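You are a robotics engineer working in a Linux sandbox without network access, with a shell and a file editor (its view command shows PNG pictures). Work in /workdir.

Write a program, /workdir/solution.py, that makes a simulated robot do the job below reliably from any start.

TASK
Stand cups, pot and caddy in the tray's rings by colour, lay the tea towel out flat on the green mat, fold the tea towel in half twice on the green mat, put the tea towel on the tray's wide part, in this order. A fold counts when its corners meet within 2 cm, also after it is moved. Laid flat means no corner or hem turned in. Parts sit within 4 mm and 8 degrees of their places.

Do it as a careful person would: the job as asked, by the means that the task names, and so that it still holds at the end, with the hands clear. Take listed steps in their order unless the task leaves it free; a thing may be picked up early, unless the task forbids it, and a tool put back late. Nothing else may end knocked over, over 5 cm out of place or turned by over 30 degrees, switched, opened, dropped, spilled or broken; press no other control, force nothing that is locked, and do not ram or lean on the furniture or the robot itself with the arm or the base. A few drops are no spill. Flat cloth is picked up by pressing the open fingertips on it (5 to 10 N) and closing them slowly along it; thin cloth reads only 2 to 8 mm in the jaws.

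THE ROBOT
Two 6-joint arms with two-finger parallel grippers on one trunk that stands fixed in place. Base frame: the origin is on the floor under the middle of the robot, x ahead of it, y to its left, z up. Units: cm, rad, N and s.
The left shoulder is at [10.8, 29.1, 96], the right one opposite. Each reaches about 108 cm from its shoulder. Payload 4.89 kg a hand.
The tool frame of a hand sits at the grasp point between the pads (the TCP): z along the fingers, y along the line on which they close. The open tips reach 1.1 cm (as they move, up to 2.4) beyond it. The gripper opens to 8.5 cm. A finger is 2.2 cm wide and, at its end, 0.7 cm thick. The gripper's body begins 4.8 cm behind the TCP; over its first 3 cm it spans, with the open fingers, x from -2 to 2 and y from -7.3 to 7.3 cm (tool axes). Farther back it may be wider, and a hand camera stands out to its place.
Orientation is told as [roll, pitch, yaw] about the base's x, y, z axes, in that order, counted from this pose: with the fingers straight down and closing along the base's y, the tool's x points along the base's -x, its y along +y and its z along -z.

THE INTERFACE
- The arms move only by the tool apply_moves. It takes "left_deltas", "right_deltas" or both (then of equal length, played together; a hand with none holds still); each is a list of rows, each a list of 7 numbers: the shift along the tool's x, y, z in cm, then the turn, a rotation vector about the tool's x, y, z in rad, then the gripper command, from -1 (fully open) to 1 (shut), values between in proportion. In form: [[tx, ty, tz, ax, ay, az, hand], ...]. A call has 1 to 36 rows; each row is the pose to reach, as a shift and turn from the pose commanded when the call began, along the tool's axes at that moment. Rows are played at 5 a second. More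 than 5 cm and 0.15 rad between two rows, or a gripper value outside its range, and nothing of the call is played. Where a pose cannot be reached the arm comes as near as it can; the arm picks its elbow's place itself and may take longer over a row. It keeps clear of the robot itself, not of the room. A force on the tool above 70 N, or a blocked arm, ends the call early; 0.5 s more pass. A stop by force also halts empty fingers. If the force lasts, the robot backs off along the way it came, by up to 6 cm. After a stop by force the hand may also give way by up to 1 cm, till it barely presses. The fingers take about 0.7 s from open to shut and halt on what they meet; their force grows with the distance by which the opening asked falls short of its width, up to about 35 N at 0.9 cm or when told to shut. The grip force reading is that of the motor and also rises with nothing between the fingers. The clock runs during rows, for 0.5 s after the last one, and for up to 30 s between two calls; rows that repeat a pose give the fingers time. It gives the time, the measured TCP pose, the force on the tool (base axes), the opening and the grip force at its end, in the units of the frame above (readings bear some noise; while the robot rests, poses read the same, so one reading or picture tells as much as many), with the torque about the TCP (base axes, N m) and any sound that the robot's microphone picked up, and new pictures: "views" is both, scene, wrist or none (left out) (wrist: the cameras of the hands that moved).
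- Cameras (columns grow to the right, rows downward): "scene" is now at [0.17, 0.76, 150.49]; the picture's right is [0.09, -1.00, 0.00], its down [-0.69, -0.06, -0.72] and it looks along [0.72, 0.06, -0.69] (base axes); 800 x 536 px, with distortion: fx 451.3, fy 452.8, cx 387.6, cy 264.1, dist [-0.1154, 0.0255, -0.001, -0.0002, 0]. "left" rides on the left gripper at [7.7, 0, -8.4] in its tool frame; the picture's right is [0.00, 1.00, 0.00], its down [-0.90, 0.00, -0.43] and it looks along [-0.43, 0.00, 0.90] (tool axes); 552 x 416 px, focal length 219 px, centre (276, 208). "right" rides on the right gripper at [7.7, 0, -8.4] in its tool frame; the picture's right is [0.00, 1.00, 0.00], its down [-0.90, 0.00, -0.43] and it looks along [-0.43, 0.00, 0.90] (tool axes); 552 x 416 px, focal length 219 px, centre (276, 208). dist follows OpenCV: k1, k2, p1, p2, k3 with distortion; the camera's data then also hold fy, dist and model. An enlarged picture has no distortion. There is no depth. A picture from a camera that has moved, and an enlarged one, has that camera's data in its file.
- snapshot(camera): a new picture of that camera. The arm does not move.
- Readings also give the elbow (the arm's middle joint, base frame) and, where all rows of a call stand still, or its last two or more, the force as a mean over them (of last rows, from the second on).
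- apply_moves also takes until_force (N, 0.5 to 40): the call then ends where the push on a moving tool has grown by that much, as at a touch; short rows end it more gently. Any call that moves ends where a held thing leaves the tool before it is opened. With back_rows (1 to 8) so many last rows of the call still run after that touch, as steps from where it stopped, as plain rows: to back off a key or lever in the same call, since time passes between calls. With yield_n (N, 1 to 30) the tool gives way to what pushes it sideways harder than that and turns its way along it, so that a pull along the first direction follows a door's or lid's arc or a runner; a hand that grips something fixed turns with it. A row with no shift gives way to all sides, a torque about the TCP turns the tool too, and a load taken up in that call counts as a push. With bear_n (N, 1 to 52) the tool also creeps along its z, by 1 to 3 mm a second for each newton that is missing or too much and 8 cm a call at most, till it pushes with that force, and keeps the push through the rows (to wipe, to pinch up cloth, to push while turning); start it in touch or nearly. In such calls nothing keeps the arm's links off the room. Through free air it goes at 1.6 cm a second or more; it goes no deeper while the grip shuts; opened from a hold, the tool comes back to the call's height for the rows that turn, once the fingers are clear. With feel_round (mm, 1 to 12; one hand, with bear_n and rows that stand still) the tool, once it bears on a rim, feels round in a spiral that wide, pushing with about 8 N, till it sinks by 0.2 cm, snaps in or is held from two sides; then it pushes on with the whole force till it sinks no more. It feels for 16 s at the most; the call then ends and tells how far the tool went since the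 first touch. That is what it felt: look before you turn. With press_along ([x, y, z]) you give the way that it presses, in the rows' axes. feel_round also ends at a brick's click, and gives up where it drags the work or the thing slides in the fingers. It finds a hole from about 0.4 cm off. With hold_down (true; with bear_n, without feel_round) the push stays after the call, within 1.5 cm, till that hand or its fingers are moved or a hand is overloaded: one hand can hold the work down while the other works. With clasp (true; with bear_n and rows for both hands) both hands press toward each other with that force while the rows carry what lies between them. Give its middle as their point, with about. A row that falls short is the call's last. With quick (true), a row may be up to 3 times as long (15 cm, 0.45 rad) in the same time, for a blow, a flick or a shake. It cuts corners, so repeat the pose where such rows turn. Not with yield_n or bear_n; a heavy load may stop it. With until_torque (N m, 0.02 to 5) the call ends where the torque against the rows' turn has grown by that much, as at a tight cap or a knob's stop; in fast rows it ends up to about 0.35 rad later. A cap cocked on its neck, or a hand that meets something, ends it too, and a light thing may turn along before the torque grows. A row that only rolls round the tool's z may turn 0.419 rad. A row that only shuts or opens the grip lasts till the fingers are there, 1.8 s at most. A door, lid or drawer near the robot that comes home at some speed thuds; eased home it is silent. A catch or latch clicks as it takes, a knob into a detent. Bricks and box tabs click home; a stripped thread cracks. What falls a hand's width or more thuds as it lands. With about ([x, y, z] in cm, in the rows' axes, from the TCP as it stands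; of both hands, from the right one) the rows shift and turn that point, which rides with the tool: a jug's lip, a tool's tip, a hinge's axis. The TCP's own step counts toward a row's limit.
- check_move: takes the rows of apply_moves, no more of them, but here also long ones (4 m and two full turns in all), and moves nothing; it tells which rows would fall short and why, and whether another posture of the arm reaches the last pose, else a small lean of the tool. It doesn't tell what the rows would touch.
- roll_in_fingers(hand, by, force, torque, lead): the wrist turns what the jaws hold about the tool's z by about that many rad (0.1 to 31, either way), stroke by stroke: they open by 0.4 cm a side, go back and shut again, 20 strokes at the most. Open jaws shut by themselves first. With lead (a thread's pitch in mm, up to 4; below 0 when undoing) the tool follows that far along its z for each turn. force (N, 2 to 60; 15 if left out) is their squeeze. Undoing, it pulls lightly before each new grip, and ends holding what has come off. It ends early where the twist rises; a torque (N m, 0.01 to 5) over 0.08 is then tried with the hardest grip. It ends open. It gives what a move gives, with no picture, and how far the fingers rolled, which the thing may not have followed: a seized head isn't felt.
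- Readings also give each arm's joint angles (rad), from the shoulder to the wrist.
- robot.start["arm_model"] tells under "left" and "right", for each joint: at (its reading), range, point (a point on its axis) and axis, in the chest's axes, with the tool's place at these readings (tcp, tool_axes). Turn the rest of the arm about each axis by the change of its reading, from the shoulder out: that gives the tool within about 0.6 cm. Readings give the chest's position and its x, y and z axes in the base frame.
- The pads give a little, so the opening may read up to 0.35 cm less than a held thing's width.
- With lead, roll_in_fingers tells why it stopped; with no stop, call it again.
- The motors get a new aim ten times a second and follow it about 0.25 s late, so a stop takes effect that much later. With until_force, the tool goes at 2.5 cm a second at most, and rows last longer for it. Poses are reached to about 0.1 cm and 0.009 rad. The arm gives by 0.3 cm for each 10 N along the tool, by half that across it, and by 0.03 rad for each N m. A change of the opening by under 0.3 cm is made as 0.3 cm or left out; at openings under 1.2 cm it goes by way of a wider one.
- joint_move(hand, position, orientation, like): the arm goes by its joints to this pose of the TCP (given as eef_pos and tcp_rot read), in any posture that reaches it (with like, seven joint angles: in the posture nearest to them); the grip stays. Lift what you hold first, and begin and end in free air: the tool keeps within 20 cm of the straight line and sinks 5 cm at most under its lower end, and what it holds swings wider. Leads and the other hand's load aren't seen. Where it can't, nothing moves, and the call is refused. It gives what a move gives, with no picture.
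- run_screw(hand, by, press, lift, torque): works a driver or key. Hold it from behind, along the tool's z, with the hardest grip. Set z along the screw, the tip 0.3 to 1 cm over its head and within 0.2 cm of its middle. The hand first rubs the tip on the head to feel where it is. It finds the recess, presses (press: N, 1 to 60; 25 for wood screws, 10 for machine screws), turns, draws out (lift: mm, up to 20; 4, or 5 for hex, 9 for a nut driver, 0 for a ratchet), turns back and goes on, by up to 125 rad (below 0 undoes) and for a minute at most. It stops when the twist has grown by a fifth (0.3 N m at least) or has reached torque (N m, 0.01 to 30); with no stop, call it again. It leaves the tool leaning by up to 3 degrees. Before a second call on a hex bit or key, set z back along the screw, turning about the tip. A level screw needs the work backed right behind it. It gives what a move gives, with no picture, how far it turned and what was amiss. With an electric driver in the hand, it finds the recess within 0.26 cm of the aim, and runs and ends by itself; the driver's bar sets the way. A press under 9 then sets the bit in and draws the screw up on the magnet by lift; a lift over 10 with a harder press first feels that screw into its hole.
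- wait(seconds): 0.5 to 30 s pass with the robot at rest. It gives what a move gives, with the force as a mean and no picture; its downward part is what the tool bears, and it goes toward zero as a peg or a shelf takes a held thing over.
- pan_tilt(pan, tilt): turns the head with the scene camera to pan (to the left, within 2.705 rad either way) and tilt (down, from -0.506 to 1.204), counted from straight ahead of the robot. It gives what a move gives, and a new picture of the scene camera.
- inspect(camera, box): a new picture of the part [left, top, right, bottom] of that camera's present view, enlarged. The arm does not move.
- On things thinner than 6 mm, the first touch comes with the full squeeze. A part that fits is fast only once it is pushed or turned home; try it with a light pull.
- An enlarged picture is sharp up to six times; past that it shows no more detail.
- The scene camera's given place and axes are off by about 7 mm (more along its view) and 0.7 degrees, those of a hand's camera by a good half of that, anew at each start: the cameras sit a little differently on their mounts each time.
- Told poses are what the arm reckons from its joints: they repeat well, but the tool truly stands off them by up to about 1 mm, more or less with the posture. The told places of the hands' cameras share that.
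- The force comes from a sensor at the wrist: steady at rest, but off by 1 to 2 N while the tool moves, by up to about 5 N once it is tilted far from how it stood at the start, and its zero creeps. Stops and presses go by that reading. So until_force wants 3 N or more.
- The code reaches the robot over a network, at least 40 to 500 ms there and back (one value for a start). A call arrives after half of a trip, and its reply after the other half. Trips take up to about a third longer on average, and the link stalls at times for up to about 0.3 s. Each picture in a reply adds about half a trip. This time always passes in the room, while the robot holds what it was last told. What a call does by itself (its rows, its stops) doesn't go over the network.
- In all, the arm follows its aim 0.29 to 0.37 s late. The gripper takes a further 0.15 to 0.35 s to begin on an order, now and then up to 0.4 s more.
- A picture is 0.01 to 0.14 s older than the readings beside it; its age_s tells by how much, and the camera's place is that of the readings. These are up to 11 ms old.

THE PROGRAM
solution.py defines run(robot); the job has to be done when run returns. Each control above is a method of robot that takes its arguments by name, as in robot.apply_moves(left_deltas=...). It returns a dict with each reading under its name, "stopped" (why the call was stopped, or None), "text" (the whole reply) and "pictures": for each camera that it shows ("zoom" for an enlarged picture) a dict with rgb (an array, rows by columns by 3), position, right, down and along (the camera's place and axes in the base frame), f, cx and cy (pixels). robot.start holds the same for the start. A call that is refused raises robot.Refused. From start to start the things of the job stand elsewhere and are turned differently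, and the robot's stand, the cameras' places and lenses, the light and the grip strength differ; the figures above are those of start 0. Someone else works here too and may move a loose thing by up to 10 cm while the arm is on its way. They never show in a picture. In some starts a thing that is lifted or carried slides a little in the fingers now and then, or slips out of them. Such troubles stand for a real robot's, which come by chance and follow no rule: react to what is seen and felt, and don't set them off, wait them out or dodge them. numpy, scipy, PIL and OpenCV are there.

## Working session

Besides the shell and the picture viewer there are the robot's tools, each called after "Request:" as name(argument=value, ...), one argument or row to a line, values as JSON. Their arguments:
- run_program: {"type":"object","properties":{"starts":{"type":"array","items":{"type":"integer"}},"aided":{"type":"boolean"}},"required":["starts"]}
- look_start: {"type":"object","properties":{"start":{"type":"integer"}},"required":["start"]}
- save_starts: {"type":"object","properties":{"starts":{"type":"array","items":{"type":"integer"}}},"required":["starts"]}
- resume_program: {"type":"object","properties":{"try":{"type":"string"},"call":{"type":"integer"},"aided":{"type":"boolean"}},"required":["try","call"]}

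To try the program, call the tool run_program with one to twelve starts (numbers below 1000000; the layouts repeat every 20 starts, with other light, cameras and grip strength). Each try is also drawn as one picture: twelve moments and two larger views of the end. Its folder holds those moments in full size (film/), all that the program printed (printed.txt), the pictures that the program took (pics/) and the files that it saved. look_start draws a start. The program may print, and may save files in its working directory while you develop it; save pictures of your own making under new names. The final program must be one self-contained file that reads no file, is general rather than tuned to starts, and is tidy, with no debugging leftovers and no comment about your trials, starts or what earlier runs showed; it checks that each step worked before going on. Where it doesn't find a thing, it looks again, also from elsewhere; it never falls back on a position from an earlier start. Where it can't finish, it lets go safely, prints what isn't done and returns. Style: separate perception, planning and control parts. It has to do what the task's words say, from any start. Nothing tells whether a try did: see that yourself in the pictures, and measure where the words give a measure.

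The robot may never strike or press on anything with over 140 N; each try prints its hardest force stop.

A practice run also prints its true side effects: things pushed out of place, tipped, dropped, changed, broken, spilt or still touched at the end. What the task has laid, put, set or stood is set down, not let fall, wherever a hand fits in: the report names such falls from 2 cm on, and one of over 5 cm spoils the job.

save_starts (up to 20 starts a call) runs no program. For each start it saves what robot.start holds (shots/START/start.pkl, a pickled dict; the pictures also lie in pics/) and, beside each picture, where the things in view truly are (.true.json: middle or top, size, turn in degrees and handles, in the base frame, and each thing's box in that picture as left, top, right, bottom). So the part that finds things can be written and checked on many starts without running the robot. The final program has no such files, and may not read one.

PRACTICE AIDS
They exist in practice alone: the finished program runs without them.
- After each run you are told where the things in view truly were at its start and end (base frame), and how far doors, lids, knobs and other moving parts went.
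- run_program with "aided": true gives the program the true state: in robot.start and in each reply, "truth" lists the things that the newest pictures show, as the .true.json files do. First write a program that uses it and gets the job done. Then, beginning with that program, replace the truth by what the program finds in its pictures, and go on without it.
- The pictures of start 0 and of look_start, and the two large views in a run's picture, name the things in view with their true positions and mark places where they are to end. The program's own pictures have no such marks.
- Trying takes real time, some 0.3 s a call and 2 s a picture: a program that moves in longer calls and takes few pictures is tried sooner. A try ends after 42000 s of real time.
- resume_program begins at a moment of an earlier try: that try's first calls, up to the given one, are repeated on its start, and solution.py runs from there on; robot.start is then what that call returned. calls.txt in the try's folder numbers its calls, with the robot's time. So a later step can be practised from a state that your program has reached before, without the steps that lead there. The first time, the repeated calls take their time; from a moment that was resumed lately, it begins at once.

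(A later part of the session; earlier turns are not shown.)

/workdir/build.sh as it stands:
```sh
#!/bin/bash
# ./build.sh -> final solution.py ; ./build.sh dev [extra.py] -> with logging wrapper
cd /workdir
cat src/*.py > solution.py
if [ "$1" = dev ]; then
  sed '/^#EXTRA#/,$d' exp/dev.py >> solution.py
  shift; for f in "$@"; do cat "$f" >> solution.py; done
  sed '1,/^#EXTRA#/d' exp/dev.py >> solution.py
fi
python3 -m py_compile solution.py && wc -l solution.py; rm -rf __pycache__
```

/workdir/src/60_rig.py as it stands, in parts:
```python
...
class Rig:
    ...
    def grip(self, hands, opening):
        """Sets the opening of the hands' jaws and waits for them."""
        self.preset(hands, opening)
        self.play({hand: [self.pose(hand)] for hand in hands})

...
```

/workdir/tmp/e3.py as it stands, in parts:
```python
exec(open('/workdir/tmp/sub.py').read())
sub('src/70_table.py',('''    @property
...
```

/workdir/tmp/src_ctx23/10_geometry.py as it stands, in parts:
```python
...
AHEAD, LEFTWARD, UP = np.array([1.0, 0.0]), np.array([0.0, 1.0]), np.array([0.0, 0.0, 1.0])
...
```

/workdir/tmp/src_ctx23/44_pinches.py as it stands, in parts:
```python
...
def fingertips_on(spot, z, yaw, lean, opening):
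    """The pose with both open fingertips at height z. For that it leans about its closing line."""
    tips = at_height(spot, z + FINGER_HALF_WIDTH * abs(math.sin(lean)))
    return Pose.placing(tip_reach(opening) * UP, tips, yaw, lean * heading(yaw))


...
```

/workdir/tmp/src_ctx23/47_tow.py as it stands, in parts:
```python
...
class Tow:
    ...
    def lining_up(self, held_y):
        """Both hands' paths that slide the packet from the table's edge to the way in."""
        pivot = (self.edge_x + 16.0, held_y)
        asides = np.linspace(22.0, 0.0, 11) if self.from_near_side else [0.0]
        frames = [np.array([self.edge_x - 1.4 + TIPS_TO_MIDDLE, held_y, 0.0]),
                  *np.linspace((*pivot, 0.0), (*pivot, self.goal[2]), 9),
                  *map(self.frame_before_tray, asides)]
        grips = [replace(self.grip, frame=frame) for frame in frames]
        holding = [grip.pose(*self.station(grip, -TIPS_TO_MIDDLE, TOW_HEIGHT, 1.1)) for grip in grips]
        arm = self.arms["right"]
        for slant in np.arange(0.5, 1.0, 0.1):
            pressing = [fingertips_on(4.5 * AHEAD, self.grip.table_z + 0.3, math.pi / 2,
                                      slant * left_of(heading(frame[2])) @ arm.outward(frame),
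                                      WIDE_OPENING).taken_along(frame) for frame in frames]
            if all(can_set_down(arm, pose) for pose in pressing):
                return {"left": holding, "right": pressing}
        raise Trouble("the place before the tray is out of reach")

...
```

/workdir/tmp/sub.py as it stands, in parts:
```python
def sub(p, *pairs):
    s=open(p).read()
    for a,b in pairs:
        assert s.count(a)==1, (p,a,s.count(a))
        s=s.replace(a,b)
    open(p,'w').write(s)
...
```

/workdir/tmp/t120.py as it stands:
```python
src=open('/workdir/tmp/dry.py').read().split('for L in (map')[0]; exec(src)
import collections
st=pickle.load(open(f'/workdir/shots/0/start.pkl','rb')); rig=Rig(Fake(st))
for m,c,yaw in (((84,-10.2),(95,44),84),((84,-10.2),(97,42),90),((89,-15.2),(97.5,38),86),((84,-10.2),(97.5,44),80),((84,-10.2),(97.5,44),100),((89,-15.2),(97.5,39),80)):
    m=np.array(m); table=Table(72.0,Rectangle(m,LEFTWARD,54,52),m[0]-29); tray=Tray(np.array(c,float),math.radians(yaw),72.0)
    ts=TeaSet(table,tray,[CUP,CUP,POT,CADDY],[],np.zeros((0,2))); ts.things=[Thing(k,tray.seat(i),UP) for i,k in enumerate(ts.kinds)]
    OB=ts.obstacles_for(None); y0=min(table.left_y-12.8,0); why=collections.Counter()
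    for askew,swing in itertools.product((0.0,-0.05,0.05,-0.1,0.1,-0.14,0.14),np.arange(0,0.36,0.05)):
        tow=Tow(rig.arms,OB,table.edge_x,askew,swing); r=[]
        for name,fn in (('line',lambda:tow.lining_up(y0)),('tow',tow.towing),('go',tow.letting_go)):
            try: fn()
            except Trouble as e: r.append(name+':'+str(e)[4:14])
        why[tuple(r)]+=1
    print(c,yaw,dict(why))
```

```bash
cd /workdir && cat > tmp/e1.py <<'EOF'
exec(open('/workdir/tmp/sub.py').read())
sub('src/47_tow.py', ('''        for slant in np.arange(0.5, 1.0, 0.1):
            pressing = [fingertips_on(4.5 * AHEAD, self.grip.table_z + 0.3, math.pi / 2,
''', '''        for off_middle, slant in itertools.product((0.0, 2.0, 4.0), np.arange(0.5, 1.0, 0.1)):
            pressing = [fingertips_on((4.5, off_middle), self.grip.table_z + 0.3, math.pi / 2,
'''))
EOF
python3 tmp/e1.py; ./build.sh; python3 tmp/t120.py; python3 tmp/t_tow.py | cut -c1-150 | sed -n '1p;4,5p;17,18p'; for s in 1 2 3 4 5 6; do SEED=$s PERT=1 python3 tmp/t_tow.py | grep -i "trouble\|error" | cut -c1-200; done
```

```text
3113 solution.py
(95, 44) 84 {('line:place befo',): 40, (): 16}
(97, 42) 90 {(): 32, ('line:place befo',): 24}
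(97.5, 38) 86 {(): 48, ('line:place befo',): 8}
(97.5, 44) 80 {('line:place befo',): 50, ('line:place befo', "go:tray's wid"): 6}
(97.5, 44) 100 {(): 24, ('line:place befo',): 32}
(97.5, 39) 80 {('line:place befo',): 30, (): 24, ('line:place befo', "go:tray's wid"): 2}
0 [95. 38.] -90 0.0s ask -0 sw 0.00 rl 0.50 tray-tip 2.9 edge 1.6 p [1.1  1.75 2.  ] : t53 lean0.88 gap0 low0.6 room4.4 sill9.0
3 [90. 37.] 92 0.0s ask -0 sw 0.00 rl 0.49 tray-tip 6.2 edge 3.5 p [1.1 1.6 1.9] : t56 lean0.88 gap2 low0.6 room1.8 sill2.2
4 [97. 36.] 99 0.1s ask -0 sw 0.00 rl 0.70 tray-tip 5.0 edge 1.7 p [1.1 1.8 2.1] : t55 lean0.88 gap1 low0.6 room1.8 sill9.0
16 [92. 36.] 80 0.1s ask -0 sw 0.00 rl 0.79 tray-tip 5.9 edge 2.8 p [1.1  1.7  1.95] : t60 lean0.88 gap3 low0.5 room1.8 sill2.3
17 [96. 24.] -92 0.0s ask -0 sw 0.00 rl 0.50 tray-tip 6.4 edge 3.0 p [1.1  1.85 2.15] : t54 lean0.88 gap-0 low0.6 room3.7 sill5.8
```

```bash
cd /workdir && ./build.sh && grep -c "truth\|pickle\|open(" solution.py; cp solution.py tmp/solution_v1.py
```

```text
3113 solution.py
0
```

Request:
run_program(
  starts=[232,233,234,235,236,237,238,239,240,241,242,243],
)

```text
start 232: the program ran to its end; ended at 640 s after 227 calls; force stops 0; side effects: none; picture: runs/052_start232/film.png
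truly, at the start (base frame, cm): tea tray middle [92.1, 35.1, 73.0], turned -174.0 degrees; small tea cup middle [71.8, 16.8, 74.6], turned -85.0 degrees; small tea cup middle [93.1, 14.6, 74.6], turned 79.0 degrees; sugar pot middle [61.6, 15.9, 74.8], turned -38.0 degrees; tea caddy middle [79.7, 14.8, 74.8], turned -91.0 degrees; tea towel middle [64.2, 35.3, 74.0], its own corners [[63.6, 48.1, 72.2], [58.5, 40.0, 72.1], [68.4, 21.0, 72.1], [63.8, 31.2, 76.1]], 19% lying open; green mat top [84.0, -15.2, 72.0], turned -90.0 degrees; tray's wide part top [88.4, 34.7, 72.6], turned -174.0 degrees
truly, at the end (base frame, cm): tea tray middle [92.1, 35.1, 73.0], turned -174.0 degrees; small tea cup middle [101.0, 46.4, 75.2], turned -85.0 degrees; small tea cup middle [101.7, 39.6, 75.2], turned 78.0 degrees; sugar pot middle [102.4, 32.8, 75.4], turned -39.0 degrees; tea caddy middle [103.2, 25.9, 75.4], turned -91.0 degrees; tea towel middle [87.8, 34.5, 73.0], its own corners [[96.2, 24.9, 72.7], [95.2, 24.8, 72.9], [95.8, 24.7, 72.7], [94.9, 24.6, 73.4]], 26% lying open; green mat top [84.0, -15.2, 72.0], turned -90.0 degrees; tray's wide part top [88.4, 34.7, 72.6], turned -174.0 degrees; folded yellow t-shirt middle [68.8, -61.4, 75.1], turned 1.0 degrees; folded yellow t-shirt middle [68.5, -61.6, 73.0], turned -1.0 degrees; microfibre cloth middle [65.1, 82.9, 74.3], its own corners [[47.4, 98.7, 74.3], [49.5, 66.4, 74.3], [81.8, 67.8, 74.4], [79.7, 100.0, 74.3]], 100% lying open
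truly, parts that move: window handle turns from 0 (shut) to 90 (open) degrees: 0 at the start, 0 to 0 on the way, 0 at the end
Done.

start 233: the program ran to its end; ended at 2136 s after 792 calls; force stops 0; side effects: none; picture: runs/052_start233/film.png
truly, at the start (base frame, cm): tea tray middle [92.2, 35.3, 73.0], turned -3.0 degrees; small tea cup middle [68.4, 17.4, 74.6], turned -155.0 degrees; small tea cup middle [87.7, 14.7, 74.6], turned -93.0 degrees; sugar pot middle [58.3, 22.1, 74.8], turned -144.0 degrees; tea caddy middle [77.4, 15.3, 74.8], turned -88.0 degrees; tea towel middle [67.8, 36.7, 73.8], its own corners [[66.5, 49.4, 72.2], [62.0, 41.7, 72.1], [73.2, 22.4, 72.1], [63.9, 30.4, 74.0]], 19% lying open; green mat top [84.0, -15.2, 72.0], turned -90.0 degrees; tray's wide part top [95.9, 35.1, 72.6], turned -3.0 degrees; microfibre cloth middle [65.1, 82.9, 74.3], its own corners [[47.4, 98.7, 74.3], [49.5, 66.4, 74.3], [81.8, 67.8, 74.4], [79.7, 100.0, 74.3]], 100% lying open
truly, at the end (base frame, cm): tea tray middle [92.2, 35.3, 73.0], turned -3.0 degrees; small tea cup middle [81.9, 32.4, 75.2], turned -155.0 degrees; small tea cup middle [81.5, 25.6, 75.2], turned -92.0 degrees; sugar pot middle [82.2, 39.0, 75.4], turned -145.0 degrees; tea caddy middle [82.6, 45.9, 75.4], turned -88.0 degrees; tea towel middle [96.3, 34.9, 73.0], its own corners [[103.2, 24.1, 72.8], [102.6, 25.1, 73.0], [102.3, 24.2, 73.5], [102.9, 24.0, 72.7]], 26% lying open; green mat top [84.0, -15.2, 72.0], turned -90.0 degrees; tray's wide part top [95.9, 35.1, 72.6], turned -3.0 degrees; folded yellow t-shirt middle [68.8, -61.4, 75.1], turned 1.0 degrees; folded yellow t-shirt middle [68.5, -61.6, 73.0], turned -1.0 degrees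; microfibre cloth middle [65.1, 82.9, 74.3], its own corners [[47.4, 98.7, 74.3], [49.5, 66.4, 74.3], [81.8, 67.8, 74.4], [79.7, 100.0, 74.3]], 100% lying open
Beginning anew with the towel: the towel's corners do not meet after the second fold.
Looking again: the towel is not between the fingers.
Done.

start 234: the program ran to its end; ended at 924 s after 338 calls; force stops 0; side effects: none; picture: runs/052_start234/film.png
truly, at the start (base frame, cm): tea tray middle [97.4, 33.9, 73.0], turned -172.0 degrees; small tea cup middle [70.0, 8.6, 74.6], turned -100.0 degrees; small tea cup middle [100.8, 8.0, 74.6], turned -52.0 degrees; sugar pot middle [60.7, 8.7, 74.8], turned -104.0 degrees; tea caddy middle [83.4, 12.1, 74.8], turned -80.0 degrees; tea towel middle [64.4, 33.1, 74.2], its own corners [[65.9, 44.4, 72.1], [59.7, 38.7, 72.1], [69.9, 19.7, 72.2], [67.9, 27.8, 73.5]], 20% lying open; green mat top [84.0, -20.2, 72.0], turned -90.0 degrees; tray's wide part top [93.7, 33.4, 72.6], turned -172.0 degrees
truly, at the end (base frame, cm): tea tray middle [97.4, 33.9, 73.0], turned -172.0 degrees; small tea cup middle [70.0, 8.6, 74.6], turned -100.0 degrees; small tea cup middle [100.8, 8.0, 74.6], turned -52.0 degrees; sugar pot middle [62.9, 7.3, 74.8], turned -107.0 degrees; tea caddy middle [108.6, 25.2, 75.4], turned -71.0 degrees; tea towel middle [64.4, 33.1, 74.2], its own corners [[65.9, 44.4, 72.1], [59.7, 38.7, 72.1], [69.9, 19.7, 72.2], [67.9, 27.8, 73.5]], 20% lying open; green mat top [84.0, -20.2, 72.0], turned -90.0 degrees; tray's wide part top [93.7, 33.4, 72.6], turned -172.0 degrees; microfibre cloth middle [65.1, 77.9, 74.3], its own corners [[47.4, 93.7, 74.3], [49.5, 61.4, 74.3], [81.8, 62.8, 74.4], [79.7,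 95.0, 74.3]], 100% lying open; folded yellow t-shirt middle [68.8, -66.4, 75.1], turned 1.0 degrees; folded yellow t-shirt middle [68.5, -66.6, 73.0], turned -1.0 degrees
Looking again: the pot has shifted in the fingers.
Looking again: the pot has shifted in the fingers.
Looking again: the pot has shifted in the fingers.
Looking again: the pot has shifted in the fingers.
Looking again: the pot has shifted in the fingers.
Looking again: the pot has shifted in the fingers.
Looking again: the pot has shifted in the fingers.
Looking again: the pot has shifted in the fingers.
Looking again: the pot has shifted in the fingers.
Looking again: the pot has shifted in the fingers.
Looking again: the pot has shifted in the fingers.
Looking again: the pot has shifted in the fingers.
Looking again: the pot has shifted in the fingers.
Looking again: the pot has shifted in the fingers.
Looking again: the pot has shifted in the fingers.
Looking again: the pot has shifted in the fingers.
Stopped: not all of the cups, pot and caddy could be stood in their rings. Not done: stand cups, pot and caddy in their rings; spread the towel, fold it twice and put it on the tray; make sure that cups, pot and caddy still stand in their rings.

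start 235: the program ran to its end; ended at 1284 s after 497 calls; force stops 0; side effects: none; picture: runs/052_start235/film.png
truly, at the start (base frame, cm): tea tray middle [91.6, 26.4, 73.0], turned 3.0 degrees; small tea cup middle [70.6, 5.5, 74.6], turned -68.0 degrees; small tea cup middle [89.1, 4.9, 74.6], turned -69.0 degrees; sugar pot middle [60.0, 4.1, 74.8], turned -88.0 degrees; tea caddy middle [81.2, 6.3, 74.8], turned -90.0 degrees; tea towel middle [66.7, 28.5, 74.0], its own corners [[68.6, 39.7, 72.1], [62.7, 33.1, 72.1], [71.3, 13.9, 72.1], [61.3, 25.7, 74.1]], 20% lying open; green mat top [84.0, -25.2, 72.0], turned -90.0 degrees; tray's wide part top [95.4, 26.6, 72.6], turned 3.0 degrees
truly, at the end (base frame, cm): tea tray middle [91.6, 26.4, 73.0], turned 3.0 degrees; small tea cup middle [82.0, 15.7, 75.2], turned -68.0 degrees; small tea cup middle [81.7, 22.5, 75.2], turned -78.0 degrees; sugar pot middle [81.3, 29.4, 75.4], turned -88.0 degrees; tea caddy middle [81.0, 36.1, 75.4], turned -89.0 degrees; tea towel middle [95.5, 26.5, 73.0], its own corners [[103.1, 16.7, 72.7], [101.5, 16.1, 73.2], [103.2, 16.4, 73.3], [102.9, 16.2, 72.8]], 26% lying open; green mat top [84.0, -25.2, 72.0], turned -90.0 degrees; tray's wide part top [95.4, 26.6, 72.6], turned 3.0 degrees; microfibre cloth middle [65.1, 72.9, 74.3], its own corners [[47.4, 88.7, 74.3], [49.5, 56.4, 74.3], [81.8, 57.8, 74.4], [79.7, 90.0, 74.3]], 100% lying open; folded yellow t-shirt middle [68.8, -71.4, 75.1], turned 1.0 degrees; folded yellow t-shirt middle [68.5, -71.6, 73.0], turned -1.0 degrees
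Beginning anew with the towel: the towel's corners do not meet after the second fold.
Looking again: the towel is not between the fingers.
Done.

start 236: the program ran to its end; ended at 684 s after 262 calls; force stops 0; side effects: none; picture: runs/052_start236/film.png
truly, at the start (base frame, cm): tea tray middle [92.2, 36.1, 73.0], turned 80.0 degrees; small tea cup middle [66.0, 15.0, 74.6], turned -86.0 degrees; small tea cup middle [85.1, 14.3, 74.6], turned -77.0 degrees; sugar pot middle [55.5, 21.1, 74.8], turned -95.0 degrees; tea caddy middle [73.2, 14.1, 74.8], turned -92.0 degrees; tea towel middle [59.2, 38.7, 73.8], its own corners [[56.5, 51.0, 72.2], [52.1, 44.8, 72.1], [67.0, 25.7, 72.7], [67.3, 27.8, 72.2]], 25% lying open; green mat top [79.0, -15.2, 72.0], turned -90.0 degrees; tray's wide part top [92.9, 39.8, 72.6], turned 80.0 degrees; teapot lid middle [87.9, 75.3, 86.9], turned 110.0 degrees; teapot middle [88.0, 75.0, 79.9], turned 110.0 degrees; microfibre cloth middle [60.1, 82.9, 74.3], its own corners [[42.4, 98.7, 74.3], [44.5, 66.4, 74.3], [76.8, 67.8, 74.4], [74.7, 100.0, 74.3]], 100% lying open
truly, at the end (base frame, cm): tea tray middle [92.2, 36.1, 73.0], turned 80.0 degrees; small tea cup middle [100.4, 24.3, 75.2], turned -86.0 degrees; small tea cup middle [93.7, 25.6, 75.2], turned -76.0 degrees; sugar pot middle [87.1, 26.8, 75.4], turned -95.0 degrees; tea caddy middle [80.3, 28.0, 75.4], turned -95.0 degrees; tea towel middle [93.4, 40.1, 73.0], its own corners [[81.9, 34.6, 73.0], [82.7, 35.3, 74.2], [82.0, 35.4, 74.4], [81.9, 36.0, 73.1]], 26% lying open; green mat top [79.0, -15.2, 72.0], turned -90.0 degrees; tray's wide part top [92.9, 39.8, 72.6], turned 80.0 degrees; folded yellow t-shirt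 middle [63.8, -61.4, 75.1], turned 1.0 degrees; folded yellow t-shirt middle [63.5, -61.6, 73.0], turned -1.0 degrees; microfibre cloth middle [60.1, 82.9, 74.3], its own corners [[42.4, 98.7, 74.3], [44.5, 66.4, 74.3], [76.8, 67.8, 74.4], [74.7, 100.0, 74.3]], 100% lying open
Looking again: the cup is no longer where it was.
Done.

start 237: the program ran to its end; ended at 845 s after 324 calls; force stops 0; side effects: none; picture: runs/052_start237/film.png
truly, at the start (base frame, cm): tea tray middle [95.8, 24.4, 73.0], turned -92.0 degrees; small tea cup middle [70.5, 5.3, 74.6], turned -90.0 degrees; small tea cup middle [90.5, 3.4, 74.6], turned -65.0 degrees; sugar pot middle [62.7, 5.6, 74.8], turned -92.0 degrees; tea caddy middle [81.2, 3.5, 74.8], turned 44.0 degrees; tea towel middle [63.9, 26.6, 74.1], its own corners [[61.7, 40.2, 72.1], [57.3, 31.6, 72.1], [70.2, 13.3, 72.2], [72.6, 16.9, 72.1]], 24% lying open; green mat top [84.0, -25.2, 72.0], turned -90.0 degrees; tray's wide part top [95.7, 20.7, 72.6], turned -92.0 degrees
truly, at the end (base frame, cm): tea tray middle [95.9, 25.2, 73.0], turned -93.0 degrees; small tea cup middle [92.8, 35.3, 75.2], turned -95.0 degrees; small tea cup middle [86.1, 35.8, 75.2], turned -66.0 degrees; sugar pot middle [99.7, 35.0, 75.4], turned 20.0 degrees; tea caddy middle [106.6, 34.8, 75.4], turned 34.0 degrees; tea towel middle [95.7, 21.2, 73.0], its own corners [[84.8, 14.7, 73.3], [84.9, 15.1, 72.9], [84.8, 14.7, 72.7], [84.7, 15.8, 73.7]], 26% lying open; green mat top [84.0, -25.2, 72.0], turned -90.0 degrees; tray's wide part top [95.7, 21.4, 72.6], turned -93.0 degrees; microfibre cloth middle [65.1, 72.9, 74.3], its own corners [[47.4, 88.7, 74.3], [49.5, 56.4, 74.3], [81.8, 57.8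, 74.4], [79.7, 90.0, 74.3]], 100% lying open; folded yellow t-shirt middle [68.8, -71.4, 75.1], turned 1.0 degrees; folded yellow t-shirt middle [68.5, -71.6, 73.0], turned -1.0 degrees
truly, parts that move: window handle turns from 0 (shut) to 90 (open) degrees: 0 at the start, 0 to 0 on the way, 0 at the end
Looking again: stopped in row 6 (left hand): the held thing left the tool; the commanded pose is now the measured one.
Done.

start 238: the program ran to its end; ended at 611 s after 240 calls; force stops 0; side effects: none; picture: runs/052_start238/film.png
truly, at the start (base frame, cm): tea tray middle [95.4, 30.6, 73.0], turned 1.0 degrees; small tea cup middle [72.0, 12.6, 74.6], turned -98.0 degrees; small tea cup middle [87.4, 10.6, 74.6], turned 123.0 degrees; sugar pot middle [61.2, 9.8, 74.8], turned 152.0 degrees; tea caddy middle [79.2, 11.2, 74.8], turned -92.0 degrees; tea towel middle [65.8, 32.4, 74.0], its own corners [[61.7, 44.5, 72.1], [60.0, 34.9, 72.1], [75.4, 20.4, 72.1], [62.5, 26.0, 72.1]], 19% lying open; green mat top [84.0, -20.2, 72.0], turned -90.0 degrees; tray's wide part top [99.2, 30.7, 72.6], turned 1.0 degrees
truly, at the end (base frame, cm): tea tray middle [95.4, 30.6, 73.0], turned 1.0 degrees; small tea cup middle [85.4, 20.3, 75.2], turned -101.0 degrees; small tea cup middle [85.3, 27.2, 75.2], turned 114.0 degrees; sugar pot middle [85.3, 34.0, 75.4], turned 151.0 degrees; tea caddy middle [85.2, 40.7, 75.4], turned -90.0 degrees; tea towel middle [99.8, 30.3, 73.0], its own corners [[107.2, 19.8, 73.0], [106.6, 20.0, 72.9], [106.9, 19.9, 72.7], [106.5, 19.6, 73.4]], 26% lying open; green mat top [84.0, -20.2, 72.0], turned -90.0 degrees; tray's wide part top [99.2, 30.7, 72.6], turned 1.0 degrees; microfibre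 cloth middle [65.1, 77.9, 74.3], its own corners [[47.4, 93.7, 74.3], [49.5, 61.4, 74.3], [81.8, 62.8, 74.4], [79.7, 95.0, 74.3]], 100% lying open; folded yellow t-shirt middle [68.8, -66.4, 75.1], turned 1.0 degrees; folded yellow t-shirt middle [68.5, -66.6, 73.0], turned -1.0 degrees
Looking again: stopped in row 6 (left hand): the held thing left the tool; the commanded pose is now the measured one.
Done.

start 239: the program ran to its end; ended at 657 s after 246 calls; force stops 0; side effects: none; picture: runs/052_start239/film.png
truly, at the start (base frame, cm): tea tray middle [87.9, 36.3, 73.0], turned 4.0 degrees; small tea cup middle [64.8, 13.1, 74.6], turned -96.0 degrees; small tea cup middle [86.3, 15.5, 74.6], turned 170.0 degrees; sugar pot middle [58.2, 20.8, 74.8], turned -97.0 degrees; tea caddy middle [78.4, 15.8, 74.8], turned -80.0 degrees; tea towel middle [62.6, 39.0, 74.1], its own corners [[57.5, 51.0, 72.1], [55.3, 44.6, 72.1], [70.4, 27.6, 74.8], [69.5, 28.8, 73.2]], 22% lying open; green mat top [79.0, -15.2, 72.0], turned -90.0 degrees; tray's wide part top [91.7, 36.6, 72.6], turned 4.0 degrees
truly, at the end (base frame, cm): tea tray middle [87.9, 36.3, 73.0], turned 4.0 degrees; small tea cup middle [78.5, 25.2, 75.2], turned -96.0 degrees; small tea cup middle [78.1, 32.1, 75.2], turned 158.0 degrees; sugar pot middle [77.6, 39.0, 75.4], turned -106.0 degrees; tea caddy middle [77.0, 45.6, 75.4], turned -76.0 degrees; tea towel middle [92.1, 36.2, 73.0], its own corners [[100.1, 26.3, 73.7], [99.0, 26.0, 72.9], [99.7, 26.1, 72.7], [98.8, 26.0, 73.7]], 26% lying open; green mat top [79.0, -15.2, 72.0], turned -90.0 degrees; tray's wide part top [91.7, 36.6, 72.6], turned 4.0 degrees; folded yellow t-shirt middle [63.8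, -61.4, 75.1], turned 1.0 degrees; folded yellow t-shirt middle [63.5, -61.6, 73.0], turned -1.0 degrees; microfibre cloth middle [60.1, 82.9, 74.3], its own corners [[42.4, 98.7, 74.3], [44.5, 66.4, 74.3], [76.7, 67.8, 74.4], [74.7, 100.1, 74.3]], 100% lying open
truly, parts that move: window handle turns from 0 (shut) to 90 (open) degrees: 0 at the start, 0 to 0 on the way, 0 at the end
Looking again: stopped in row 6 (left hand): the held thing left the tool; the commanded pose is now the measured one.
Done.

start 240: the program ran to its end; ended at 605 s after 230 calls; force stops 0; side effects: none; picture: runs/052_start240/film.png
truly, at the start (base frame, cm): tea tray middle [95.0, 37.6, 73.0], turned -90.0 degrees; small tea cup middle [75.8, 15.7, 74.6], turned 102.0 degrees; small tea cup middle [94.4, 15.8, 74.6], turned -115.0 degrees; sugar pot middle [66.0, 18.6, 74.8], turned -113.0 degrees; tea caddy middle [85.2, 15.7, 74.8], turned 167.0 degrees; tea towel middle [72.8, 36.7, 73.8], its own corners [[71.5, 49.4, 72.2], [67.0, 41.7, 72.1], [78.2, 22.4, 72.1], [68.9, 30.4, 74.0]], 19% lying open; green mat top [89.0, -15.2, 72.0], turned -90.0 degrees; tray's wide part top [95.0, 33.8, 72.6], turned -90.0 degrees
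truly, at the end (base frame, cm): tea tray middle [95.0, 37.6, 73.0], turned -90.0 degrees; small tea cup middle [91.6, 47.8, 75.2], turned 102.0 degrees; small tea cup middle [84.8, 47.8, 75.2], turned -115.0 degrees; sugar pot middle [98.6, 47.7, 75.4], turned -114.0 degrees; tea caddy middle [105.3, 47.6, 75.4], turned 167.0 degrees; tea towel middle [94.9, 33.4, 72.9], its own corners [[84.1, 26.5, 73.4], [84.4, 26.7, 72.8], [84.1, 26.9, 72.7], [84.6, 27.4, 73.5]], 26% lying open; green mat top [89.0, -15.2, 72.0], turned -90.0 degrees; tray's wide part top [95.0, 33.8, 72.6], turned -90.0 degrees; folded yellow t-shirt middle [73.8, -61.4, 75.1], turned 1.0 degrees; folded yellow t-shirt middle [73.5, -61.6, 73.0], turned -1.0 degrees; microfibre cloth middle [70.1, 82.9, 74.3], its own corners [[52.4, 98.7, 74.3], [54.5, 66.4, 74.3], [86.8, 67.8, 74.4], [84.7, 100.0, 74.3]], 100% lying open
truly, parts that move: window handle turns from 0 (shut) to 90 (open) degrees: 0 at the start, 0 to 0 on the way, 0 at the end
Done.

start 241: the program ran to its end; ended at 604 s after 241 calls; force stops 0; side effects: none; picture: runs/052_start241/film.png
truly, at the start (base frame, cm): tea tray middle [89.1, 35.4, 73.0], turned -1.0 degrees; small tea cup middle [64.2, 16.4, 74.6], turned -98.0 degrees; small tea cup middle [93.2, 15.1, 74.6], turned 136.0 degrees; sugar pot middle [53.0, 20.7, 74.8], turned 40.0 degrees; tea caddy middle [80.2, 15.9, 74.8], turned 12.0 degrees; tea towel middle [62.6, 38.7, 73.8], its own corners [[67.2, 50.2, 72.1], [59.4, 44.7, 72.1], [65.4, 24.5, 72.1], [63.4, 33.5, 75.0]], 22% lying open; green mat top [79.0, -15.2, 72.0], turned -90.0 degrees; tray's wide part top [92.9, 35.3, 72.6], turned -1.0 degrees; teapot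 lid middle [87.9, 75.3, 86.9], turned 110.0 degrees; microfibre cloth middle [60.1, 82.9, 74.3], its own corners [[42.4, 98.7, 74.3], [44.5, 66.4, 74.3], [76.8, 67.8, 74.4], [74.7, 100.0, 74.3]], 100% lying open; teapot middle [88.0, 75.0, 79.9], turned 110.0 degrees
truly, at the end (base frame, cm): tea tray middle [89.1, 35.4, 73.0], turned -1.0 degrees; small tea cup middle [78.8, 25.2, 75.2], turned -98.0 degrees; small tea cup middle [78.9, 32.1, 75.2], turned 137.0 degrees; sugar pot middle [79.0, 38.9, 75.4], turned 40.0 degrees; tea caddy middle [79.2, 45.8, 75.4], turned 18.0 degrees; tea towel middle [93.5, 35.3, 72.9], its own corners [[100.4, 24.4, 73.0], [100.2, 24.5, 72.9], [100.2, 24.5, 72.7], [99.4, 24.5, 73.2]], 26% lying open; green mat top [79.0, -15.2, 72.0], turned -90.0 degrees; tray's wide part top [92.9, 35.3, 72.6], turned -1.0 degrees; folded yellow t-shirt middle [63.8, -61.4, 75.1], turned 1.0 degrees; folded yellow t-shirt middle [63.5, -61.6, 73.0], turned -1.0 degrees; microfibre cloth middle [60.1, 82.9, 74.3], its own corners [[42.4, 98.7, 74.3], [44.5, 66.4, 74.3], [76.8, 67.8, 74.4], [74.7, 100.0, 74.3]], 100% lying open
Looking again: the caddy is no longer where it was.
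Done.

start 242: the program ran to its end; ended at 589 s after 228 calls; force stops 0; side effects: none; picture: runs/052_start242/film.png
truly, at the start (base frame, cm): tea tray middle [94.6, 36.7, 73.0], turned -1.0 degrees; small tea cup middle [65.4, 13.2, 74.6], turned 105.0 degrees; small tea cup middle [90.3, 16.1, 74.6], turned -85.0 degrees; sugar pot middle [59.0, 22.5, 74.8], turned 96.0 degrees; tea caddy middle [74.7, 17.9, 74.8], turned -87.0 degrees; tea towel middle [71.5, 35.4, 74.0], its own corners [[70.4, 47.9, 72.1], [65.5, 40.0, 72.1], [78.4, 23.5, 72.1], [79.6, 26.5, 72.1]], 21% lying open; green mat top [84.0, -15.2, 72.0], turned -90.0 degrees; tray's wide part top [98.3, 36.6, 72.6], turned -1.0 degrees
truly, at the end (base frame, cm): tea tray middle [94.6, 36.7, 73.0], turned -1.0 degrees; small tea cup middle [84.2, 26.6, 75.2], turned 105.0 degrees; small tea cup middle [84.4, 33.4, 75.2], turned -86.0 degrees; sugar pot middle [84.6, 40.4, 75.4], turned 96.0 degrees; tea caddy middle [84.7, 47.0, 75.4], turned -87.0 degrees; tea towel middle [98.5, 36.6, 73.0], its own corners [[105.3, 25.9, 73.9], [104.7, 25.8, 72.9], [104.7, 25.7, 72.7], [104.2, 25.9, 73.7]], 26% lying open; green mat top [84.0, -15.2, 72.0], turned -90.0 degrees; tray's wide part top [98.3, 36.6, 72.6], turned -1.0 degrees; folded yellow t-shirt middle [68.8, -61.4, 75.1], turned 1.0 degrees; folded yellow t-shirt middle [68.5, -61.6, 73.0], turned -1.0 degrees; microfibre cloth middle [65.1, 82.9, 74.3], its own corners [[47.4, 98.7, 74.3], [49.5, 66.4, 74.3], [81.8, 67.8, 74.4], [79.7, 100.0, 74.3]], 100% lying open
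truly, parts that move: window handle turns from 0 (shut) to 90 (open) degrees: 0 at the start, 0 to 0 on the way, 0 at the end
Done.

start 243: the program ran to its end; ended at 814 s after 302 calls; force stops 0; side effects: none; picture: runs/052_start243/film.png
truly, at the start (base frame, cm): tea tray middle [90.5, 37.1, 73.0], turned 92.0 degrees; small tea cup middle [60.5, 14.2, 74.6], turned -172.0 degrees; small tea cup middle [93.8, 12.9, 74.6], turned 128.0 degrees; sugar pot middle [55.6, 24.3, 74.8], turned 93.0 degrees; tea caddy middle [71.9, 14.7, 74.8], turned -165.0 degrees; tea towel middle [59.7, 38.3, 74.0], its own corners [[57.7, 50.1, 72.1], [54.4, 41.3, 72.1], [66.4, 24.8, 72.3], [54.9, 34.2, 73.0]], 19% lying open; green mat top [79.0, -15.2, 72.0], turned -90.0 degrees; tray's wide part top [90.3, 40.8, 72.6], turned 92.0 degrees; microfibre cloth middle [60.1, 82.9, 74.3], its own corners [[42.4, 98.7, 74.3], [44.5, 66.4, 74.3], [76.8, 67.8, 74.4], [74.7, 100.0, 74.3]], 100% lying open; teapot middle [88.0, 75.0, 79.9], turned 110.0 degrees
truly, at the end (base frame, cm): tea tray middle [90.5, 37.1, 73.0], turned 92.0 degrees; small tea cup middle [100.9, 27.4, 75.2], turned -172.0 degrees; small tea cup middle [94.1, 27.1, 75.2], turned 129.0 degrees; sugar pot middle [87.4, 26.9, 75.4], turned 93.0 degrees; tea caddy middle [80.6, 26.6, 75.4], turned -165.0 degrees; tea towel middle [90.0, 41.0, 72.9], its own corners [[79.7, 34.1, 72.7], [79.7, 34.5, 73.3], [79.6, 33.5, 73.0], [79.6, 33.7, 72.9]], 25% lying open; green mat top [79.0, -15.2, 72.0], turned -90.0 degrees; tray's wide part top [90.3, 40.8, 72.6], turned 92.0 degrees; folded yellow t-shirt middle [63.8, -61.4, 75.1], turned 1.0 degrees; folded yellow t-shirt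 middle [63.5, -61.6, 73.0], turned -1.0 degrees; microfibre cloth middle [60.1, 82.9, 74.3], its own corners [[42.4, 98.7, 74.3], [44.5, 66.4, 74.3], [76.8, 67.8, 74.4], [74.7, 100.0, 74.3]], 100% lying open
truly, parts that move: window handle turns from 0 (shut) to 90 (open) degrees: 0 at the start, 0 to 0 on the way, 0 at the end
Done.
```

```bash
cd /workdir; ls runs | tail -15; cat src/72_tea_set.py
```

```text
051_start229
051_start230
051_start231
052_start232
052_start233
052_start234
052_start235
052_start236
052_start237
052_start238
052_start239
052_start240
052_start241
052_start242
052_start243


# ======================================================================================
# The job: cups, pot and caddy into their rings
# ======================================================================================

@dataclass
class TeaSet:
    """The tray, the kind that each ring is meant for, and the things that were found."""
    table: Table
    tray: Tray
    kinds: list
    things: list
    towel_spots: np.ndarray

    def seated(self, ring):
        return next((thing for thing in self.things
                     if thing.kind is self.kinds[ring] and thing.tilt < 0.1
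                     and distance(thing.foot[:2], self.tray.seat(ring)[:2]) < 0.45), None)

    def missing(self, kind):
        return kind.count - sum(thing.kind is kind for thing in self.things)

    def others(self, thing):
        return [other for other in self.things if other is not thing]

    def obstacles_for(self, thing):
        return Obstacles(self.tray, self.others(thing), self.towel_spots,
                         self.table.farthest_x, self.table.tray_side[1][1] + 3.0)

    @property
    def is_complete(self):
        return all(map(self.seated, range(4)))

    @property
    def loose(self):
        seated = [self.seated(ring) for ring in range(4)]
        return [thing for thing in self.things if thing not in seated]


def view_table(rig, middle, corners, variant):
    """Views of a part of the table from the head and from two places of the left hand."""
    swing = 0.35 * (0, 1, -1)[variant % 3]
    rig.park(["left"])
    views = [rig.look("scene", corners)]
    for aside, yaw in ((8.0, swing - 0.5), (-8.0, swing + 0.5)):
        rig.go("left", rig.arms["left"].viewpoint(middle + (0, aside, 0), 40.0, yaw, 0.15))
        views.append(rig.look("left"))
    return views


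def view_tray_side(rig, table, variant):
    corners = table.mat.centre + list(itertools.product((-28.0, 30.0), (15.0, 69.0)))
    middle = table.mat.centre + ((-6.0, 38.0), (0.0, 42.0), (-11.0, 34.0))[variant % 3]
    return view_table(rig, at_height(middle, table.z), at_height(corners, table.z), variant)


def seek_missing(rig, tea_set, views, region):
    """Looks from close by at the places in a region where missing things may stand or lie."""
    def looked_at(guess):
        close_views = []
        for pose in close_viewpoints(rig.arms["left"], guess, tea_set.obstacles_for(None)):
            rig.go("left", pose)
            close_views.append(rig.look("left"))
        return find_pose(views + close_views, guess, tea_set.tray)

    for kind in filter(tea_set.missing, KINDS):
        found = []
        for guess in find_likely(views, kind, region, tea_set.tray, tea_set.things):
            found = apart(found + [looked_at(guess)])
            if sum(thing.score > 0.58 for thing in found) >= tea_set.missing(kind):
                break
        for thing in found:
            if tea_set.missing(kind) and thing.score > 0.46 and not thing.overlaps(tea_set.things):
                tea_set.things.append(thing)


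def survey_tea_set(rig, table, variant, known=None):
    """Finds the tray and the things. Rings that things hide keep the kinds known before."""
    views = view_tray_side(rig, table, variant)
    tray, fit = refine_tray(views, known.tray, known.things) if known else (None, 0.0)
    tray = tray if fit > 0.5 else find_tray(views, *table.tray_side, table.z)
    kinds = tray and (known.kinds if known else ring_kinds(views, tray))
    if not kinds:
        raise Trouble("the tray and its rings were not found")
    tea_set = TeaSet(table, tray, kinds, find_standing(views, table.things_side, tray),
                     stripe_spots(views[0], *table.clear_of_wall(*table.tray_side), table.z + 2.0))
    if known and replace(tea_set, tray=known.tray).is_complete:
        tea_set.tray = known.tray
    seek_missing(rig, tea_set, views, table.things_side)
    if variant % 3 == 2 and any(map(tea_set.missing, KINDS)):
        views = view_table(rig, at_height(table.mat.centre, table.z),
                           at_height(table.mat.corners(4.0), table.z), 0)
        seek_missing(rig, tea_set, views, table.other_side)
    return tea_set


def holds_thing(rig, kind):
    return rig.asked["left"] + 0.15 < rig.opening("left") < 2 * kind.radius + 0.2


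def pick_up(rig, carry):
    """Looks at the thing from close by, grips it and lifts it to the carrying height."""
    def raised(height):
        return drawn_up(carry.grasp.pose(thing, carry.pick_spin), height)

    thing, name, width = carry.thing, carry.thing.kind.name, 2 * carry.thing.kind.radius
    rise = carry.obstacles.carried(thing).foot[2] - thing.foot[2]
    rig.preset(["left"], width + PICK_GAP)
    rig.go("left", raised(rise))
    view = rig.look("left")
    seen = refine_place([view], thing, 1.0)
    if seen.score < 0.25 or colour_share([view], seen)[0] < 0.15:
        raise Trouble(f"the {name} is no longer where it was")
    thing.foot = seen.foot
    if rig.go_until_touch("left", raised(min(rise, 5.0)), raised(0.0), pace=0.5, force=6.0):
        raise Trouble(f"the fingers met something above the {name}")
    rig.grip(["left"], width - SQUEEZE)
    if not holds_thing(rig, thing.kind):
        raise Trouble(f"the {name} is not between the fingers")
    rig.carries_thing = True
    rig.go("left", raised(rise), pace=2.0)


def sight_ring(rig, tea_set, carry):
    """Notes from the hand's camera how the thing sits in the jaws and where the tray stands."""
    view, pose = rig.look("left"), rig.pose("left")
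    held = refine_held(view, carry.grasp.held(carry.thing.kind, pose), pose.axes[:, 1])
    if held.score > 0.45:
        carry.grasp = Grasp.seen(held, pose)
    tray, fit = refine_tray([view], tea_set.tray, tea_set.others(carry.thing) + [held], reach=0.6)
    if fit < 0.35:
        raise Trouble("the tray is no longer where it was")
    tea_set.tray = tray


def lower_into_ring(rig, tea_set, carry, ring):
    """Steers the held thing over its ring by sight and lowers it till it stands on the floor."""
    def over_seat(above):
        return carry.grasp.pose(Thing(kind, tea_set.tray.seat(ring) + above * UP, UP), carry.goal_spin)

    def height():
        return carry.grasp.held(kind, rig.pose("left")).foot[2] - tea_set.tray.floor_z

    kind, arm = carry.thing.kind, rig.arms["left"]
    sight_ring(rig, tea_set, carry)
    crowding = carry.obstacles.crowding(*arm.shape_at(over_seat(0.4), 2 * kind.radius - 0.2))
    if crowding == math.inf or not arm.reaches(over_seat(0.0), 0.3):
        raise Trouble(f"the {kind.name} has shifted in the fingers")
    for _ in range(2):
        rig.go("left", over_seat(6.0), over_seat(1.9), pace=1.5)
        sight_ring(rig, tea_set, carry)
        rig.go_until_touch("left", over_seat(1.3), over_seat(-1.6), pace=0.2)
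        if height() > 0.22:
            rig.feel_for_hole("left")
        if height() < 0.35 and holds_thing(rig, kind):
            return
    raise Trouble(f"the {kind.name} does not go into its ring")


def lower_onto_ground(rig, carry):
    rig.go_until_touch("left", carry.grasp.pose(carry.goal.moved(-0.5 * UP), carry.goal_spin), pace=0.4)


def let_go_of(rig, kind):
    rig.grip(["left"], 2 * kind.radius + RELEASE_GAP)
    rig.go("left", drawn_up(rig.pose("left"), CARRY_HEIGHT - Tray.FLOOR), pace=2.0)


def carry_out(rig, carry, lower):
    """Picks a thing up, brings it over its goal, lowers it and lets go; or else puts it back."""
    pick_up(rig, carry)
    try:
        rig.go("left", *carry.path(rig.arms["left"])[1:], pace=STEADY)
        lower()
    except Trouble:
        if holds_thing(rig, carry.thing.kind):
            path = carry.way_back.path(rig.arms["left"])
            rig.rise(["left"], path[0].position[2])
            rig.go("left", *path[1:], pace=STEADY)
            lower_onto_ground(rig, carry.way_back)
            let_go_of(rig, carry.thing.kind)
        raise
    let_go_of(rig, carry.thing.kind)


def fill_ring(rig, tea_set, ring):
    """Brings a loose thing of the ring's kind into the ring, the handiest one unless one has tipped
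    over. Tells whether it could."""
    goal = Thing(tea_set.kinds[ring], tea_set.tray.seat(ring), UP)
    things = [thing for thing in tea_set.loose if thing.kind is goal.kind]
    carry = cheapest(plan_carry(rig.arms["left"], thing, goal, tea_set.obstacles_for(thing))
                     for thing in [thing for thing in things if thing.tilt > 0.1] or things)
    if carry:
        carry_out(rig, carry, lambda: lower_into_ring(rig, tea_set, carry, ring))
        carry.thing.foot, carry.thing.axis = tea_set.tray.seat(ring), UP
    return carry is not None


def make_way(rig, tea_set, ring):
    """Takes aside onto the mat whatever keeps a ring from being filled: a thing that blocks it or
    has tipped over, else a neighbour of the wanted thing, else that thing itself."""
    def remoteness(thing):
        places = [tea_set.tray.seat(ring)] + [other.middle for other in wanted if other is not thing]
        nearest = min(distance(thing.middle[:2], place[:2]) for place in places)
        return min(nearest + 2.0 * (thing not in loose),
                   5.0 if thing.tilt > 0.1 else 9.5 if thing in wanted else math.inf)

    table, kind, loose = tea_set.table, tea_set.kinds[ring], tea_set.loose
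    wanted = [thing for thing in loose if thing.kind is kind]
    spots = np.array([table.near_x, table.left_y]) + list(itertools.product((10, 18, 26), (-6, -12)))
    for thing in sorted(tea_set.things if wanted else [], key=remoteness):
        carry = remoteness(thing) < 10.0 and plan_aside(rig.arms["left"], thing, spots,
                                                        tea_set.obstacles_for(thing))
        if carry:
            return carry_out(rig, carry, lambda: lower_onto_ground(rig, carry))
    raise Trouble(f"no {kind.name} was found within reach")


def seat_tea_set(rig, table, tea_set=None):
    """Fills the rings until a fresh look shows each thing in its own; returns that look."""
    cleared_for = None
    for attempt in range(16):
        try:
            tea_set = survey_tea_set(rig, table, attempt, tea_set)
            if tea_set.is_complete:
                return tea_set
            empty = [ring for ring in ring_order(rig.arms["left"], tea_set.tray)
                     if not tea_set.seated(ring)]
            for ring in sorted(empty, key=lambda ring: ring != cleared_for):
                if not fill_ring(rig, tea_set, ring):
                    make_way(rig, tea_set, ring)
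                    cleared_for = ring
                    break
        except Trouble as trouble:
            print(f"Looking again: {trouble}.")
            rig.grip(["left"], min(max(rig.opening("left"), 2 * CUP.radius) + RELEASE_GAP, FULLY_OPEN))
        rig.rise(["left"], table.z + 22)
        rig.preset(["left"], FULLY_OPEN)
    raise Trouble("not all of the cups, pot and caddy could be stood in their rings")
```

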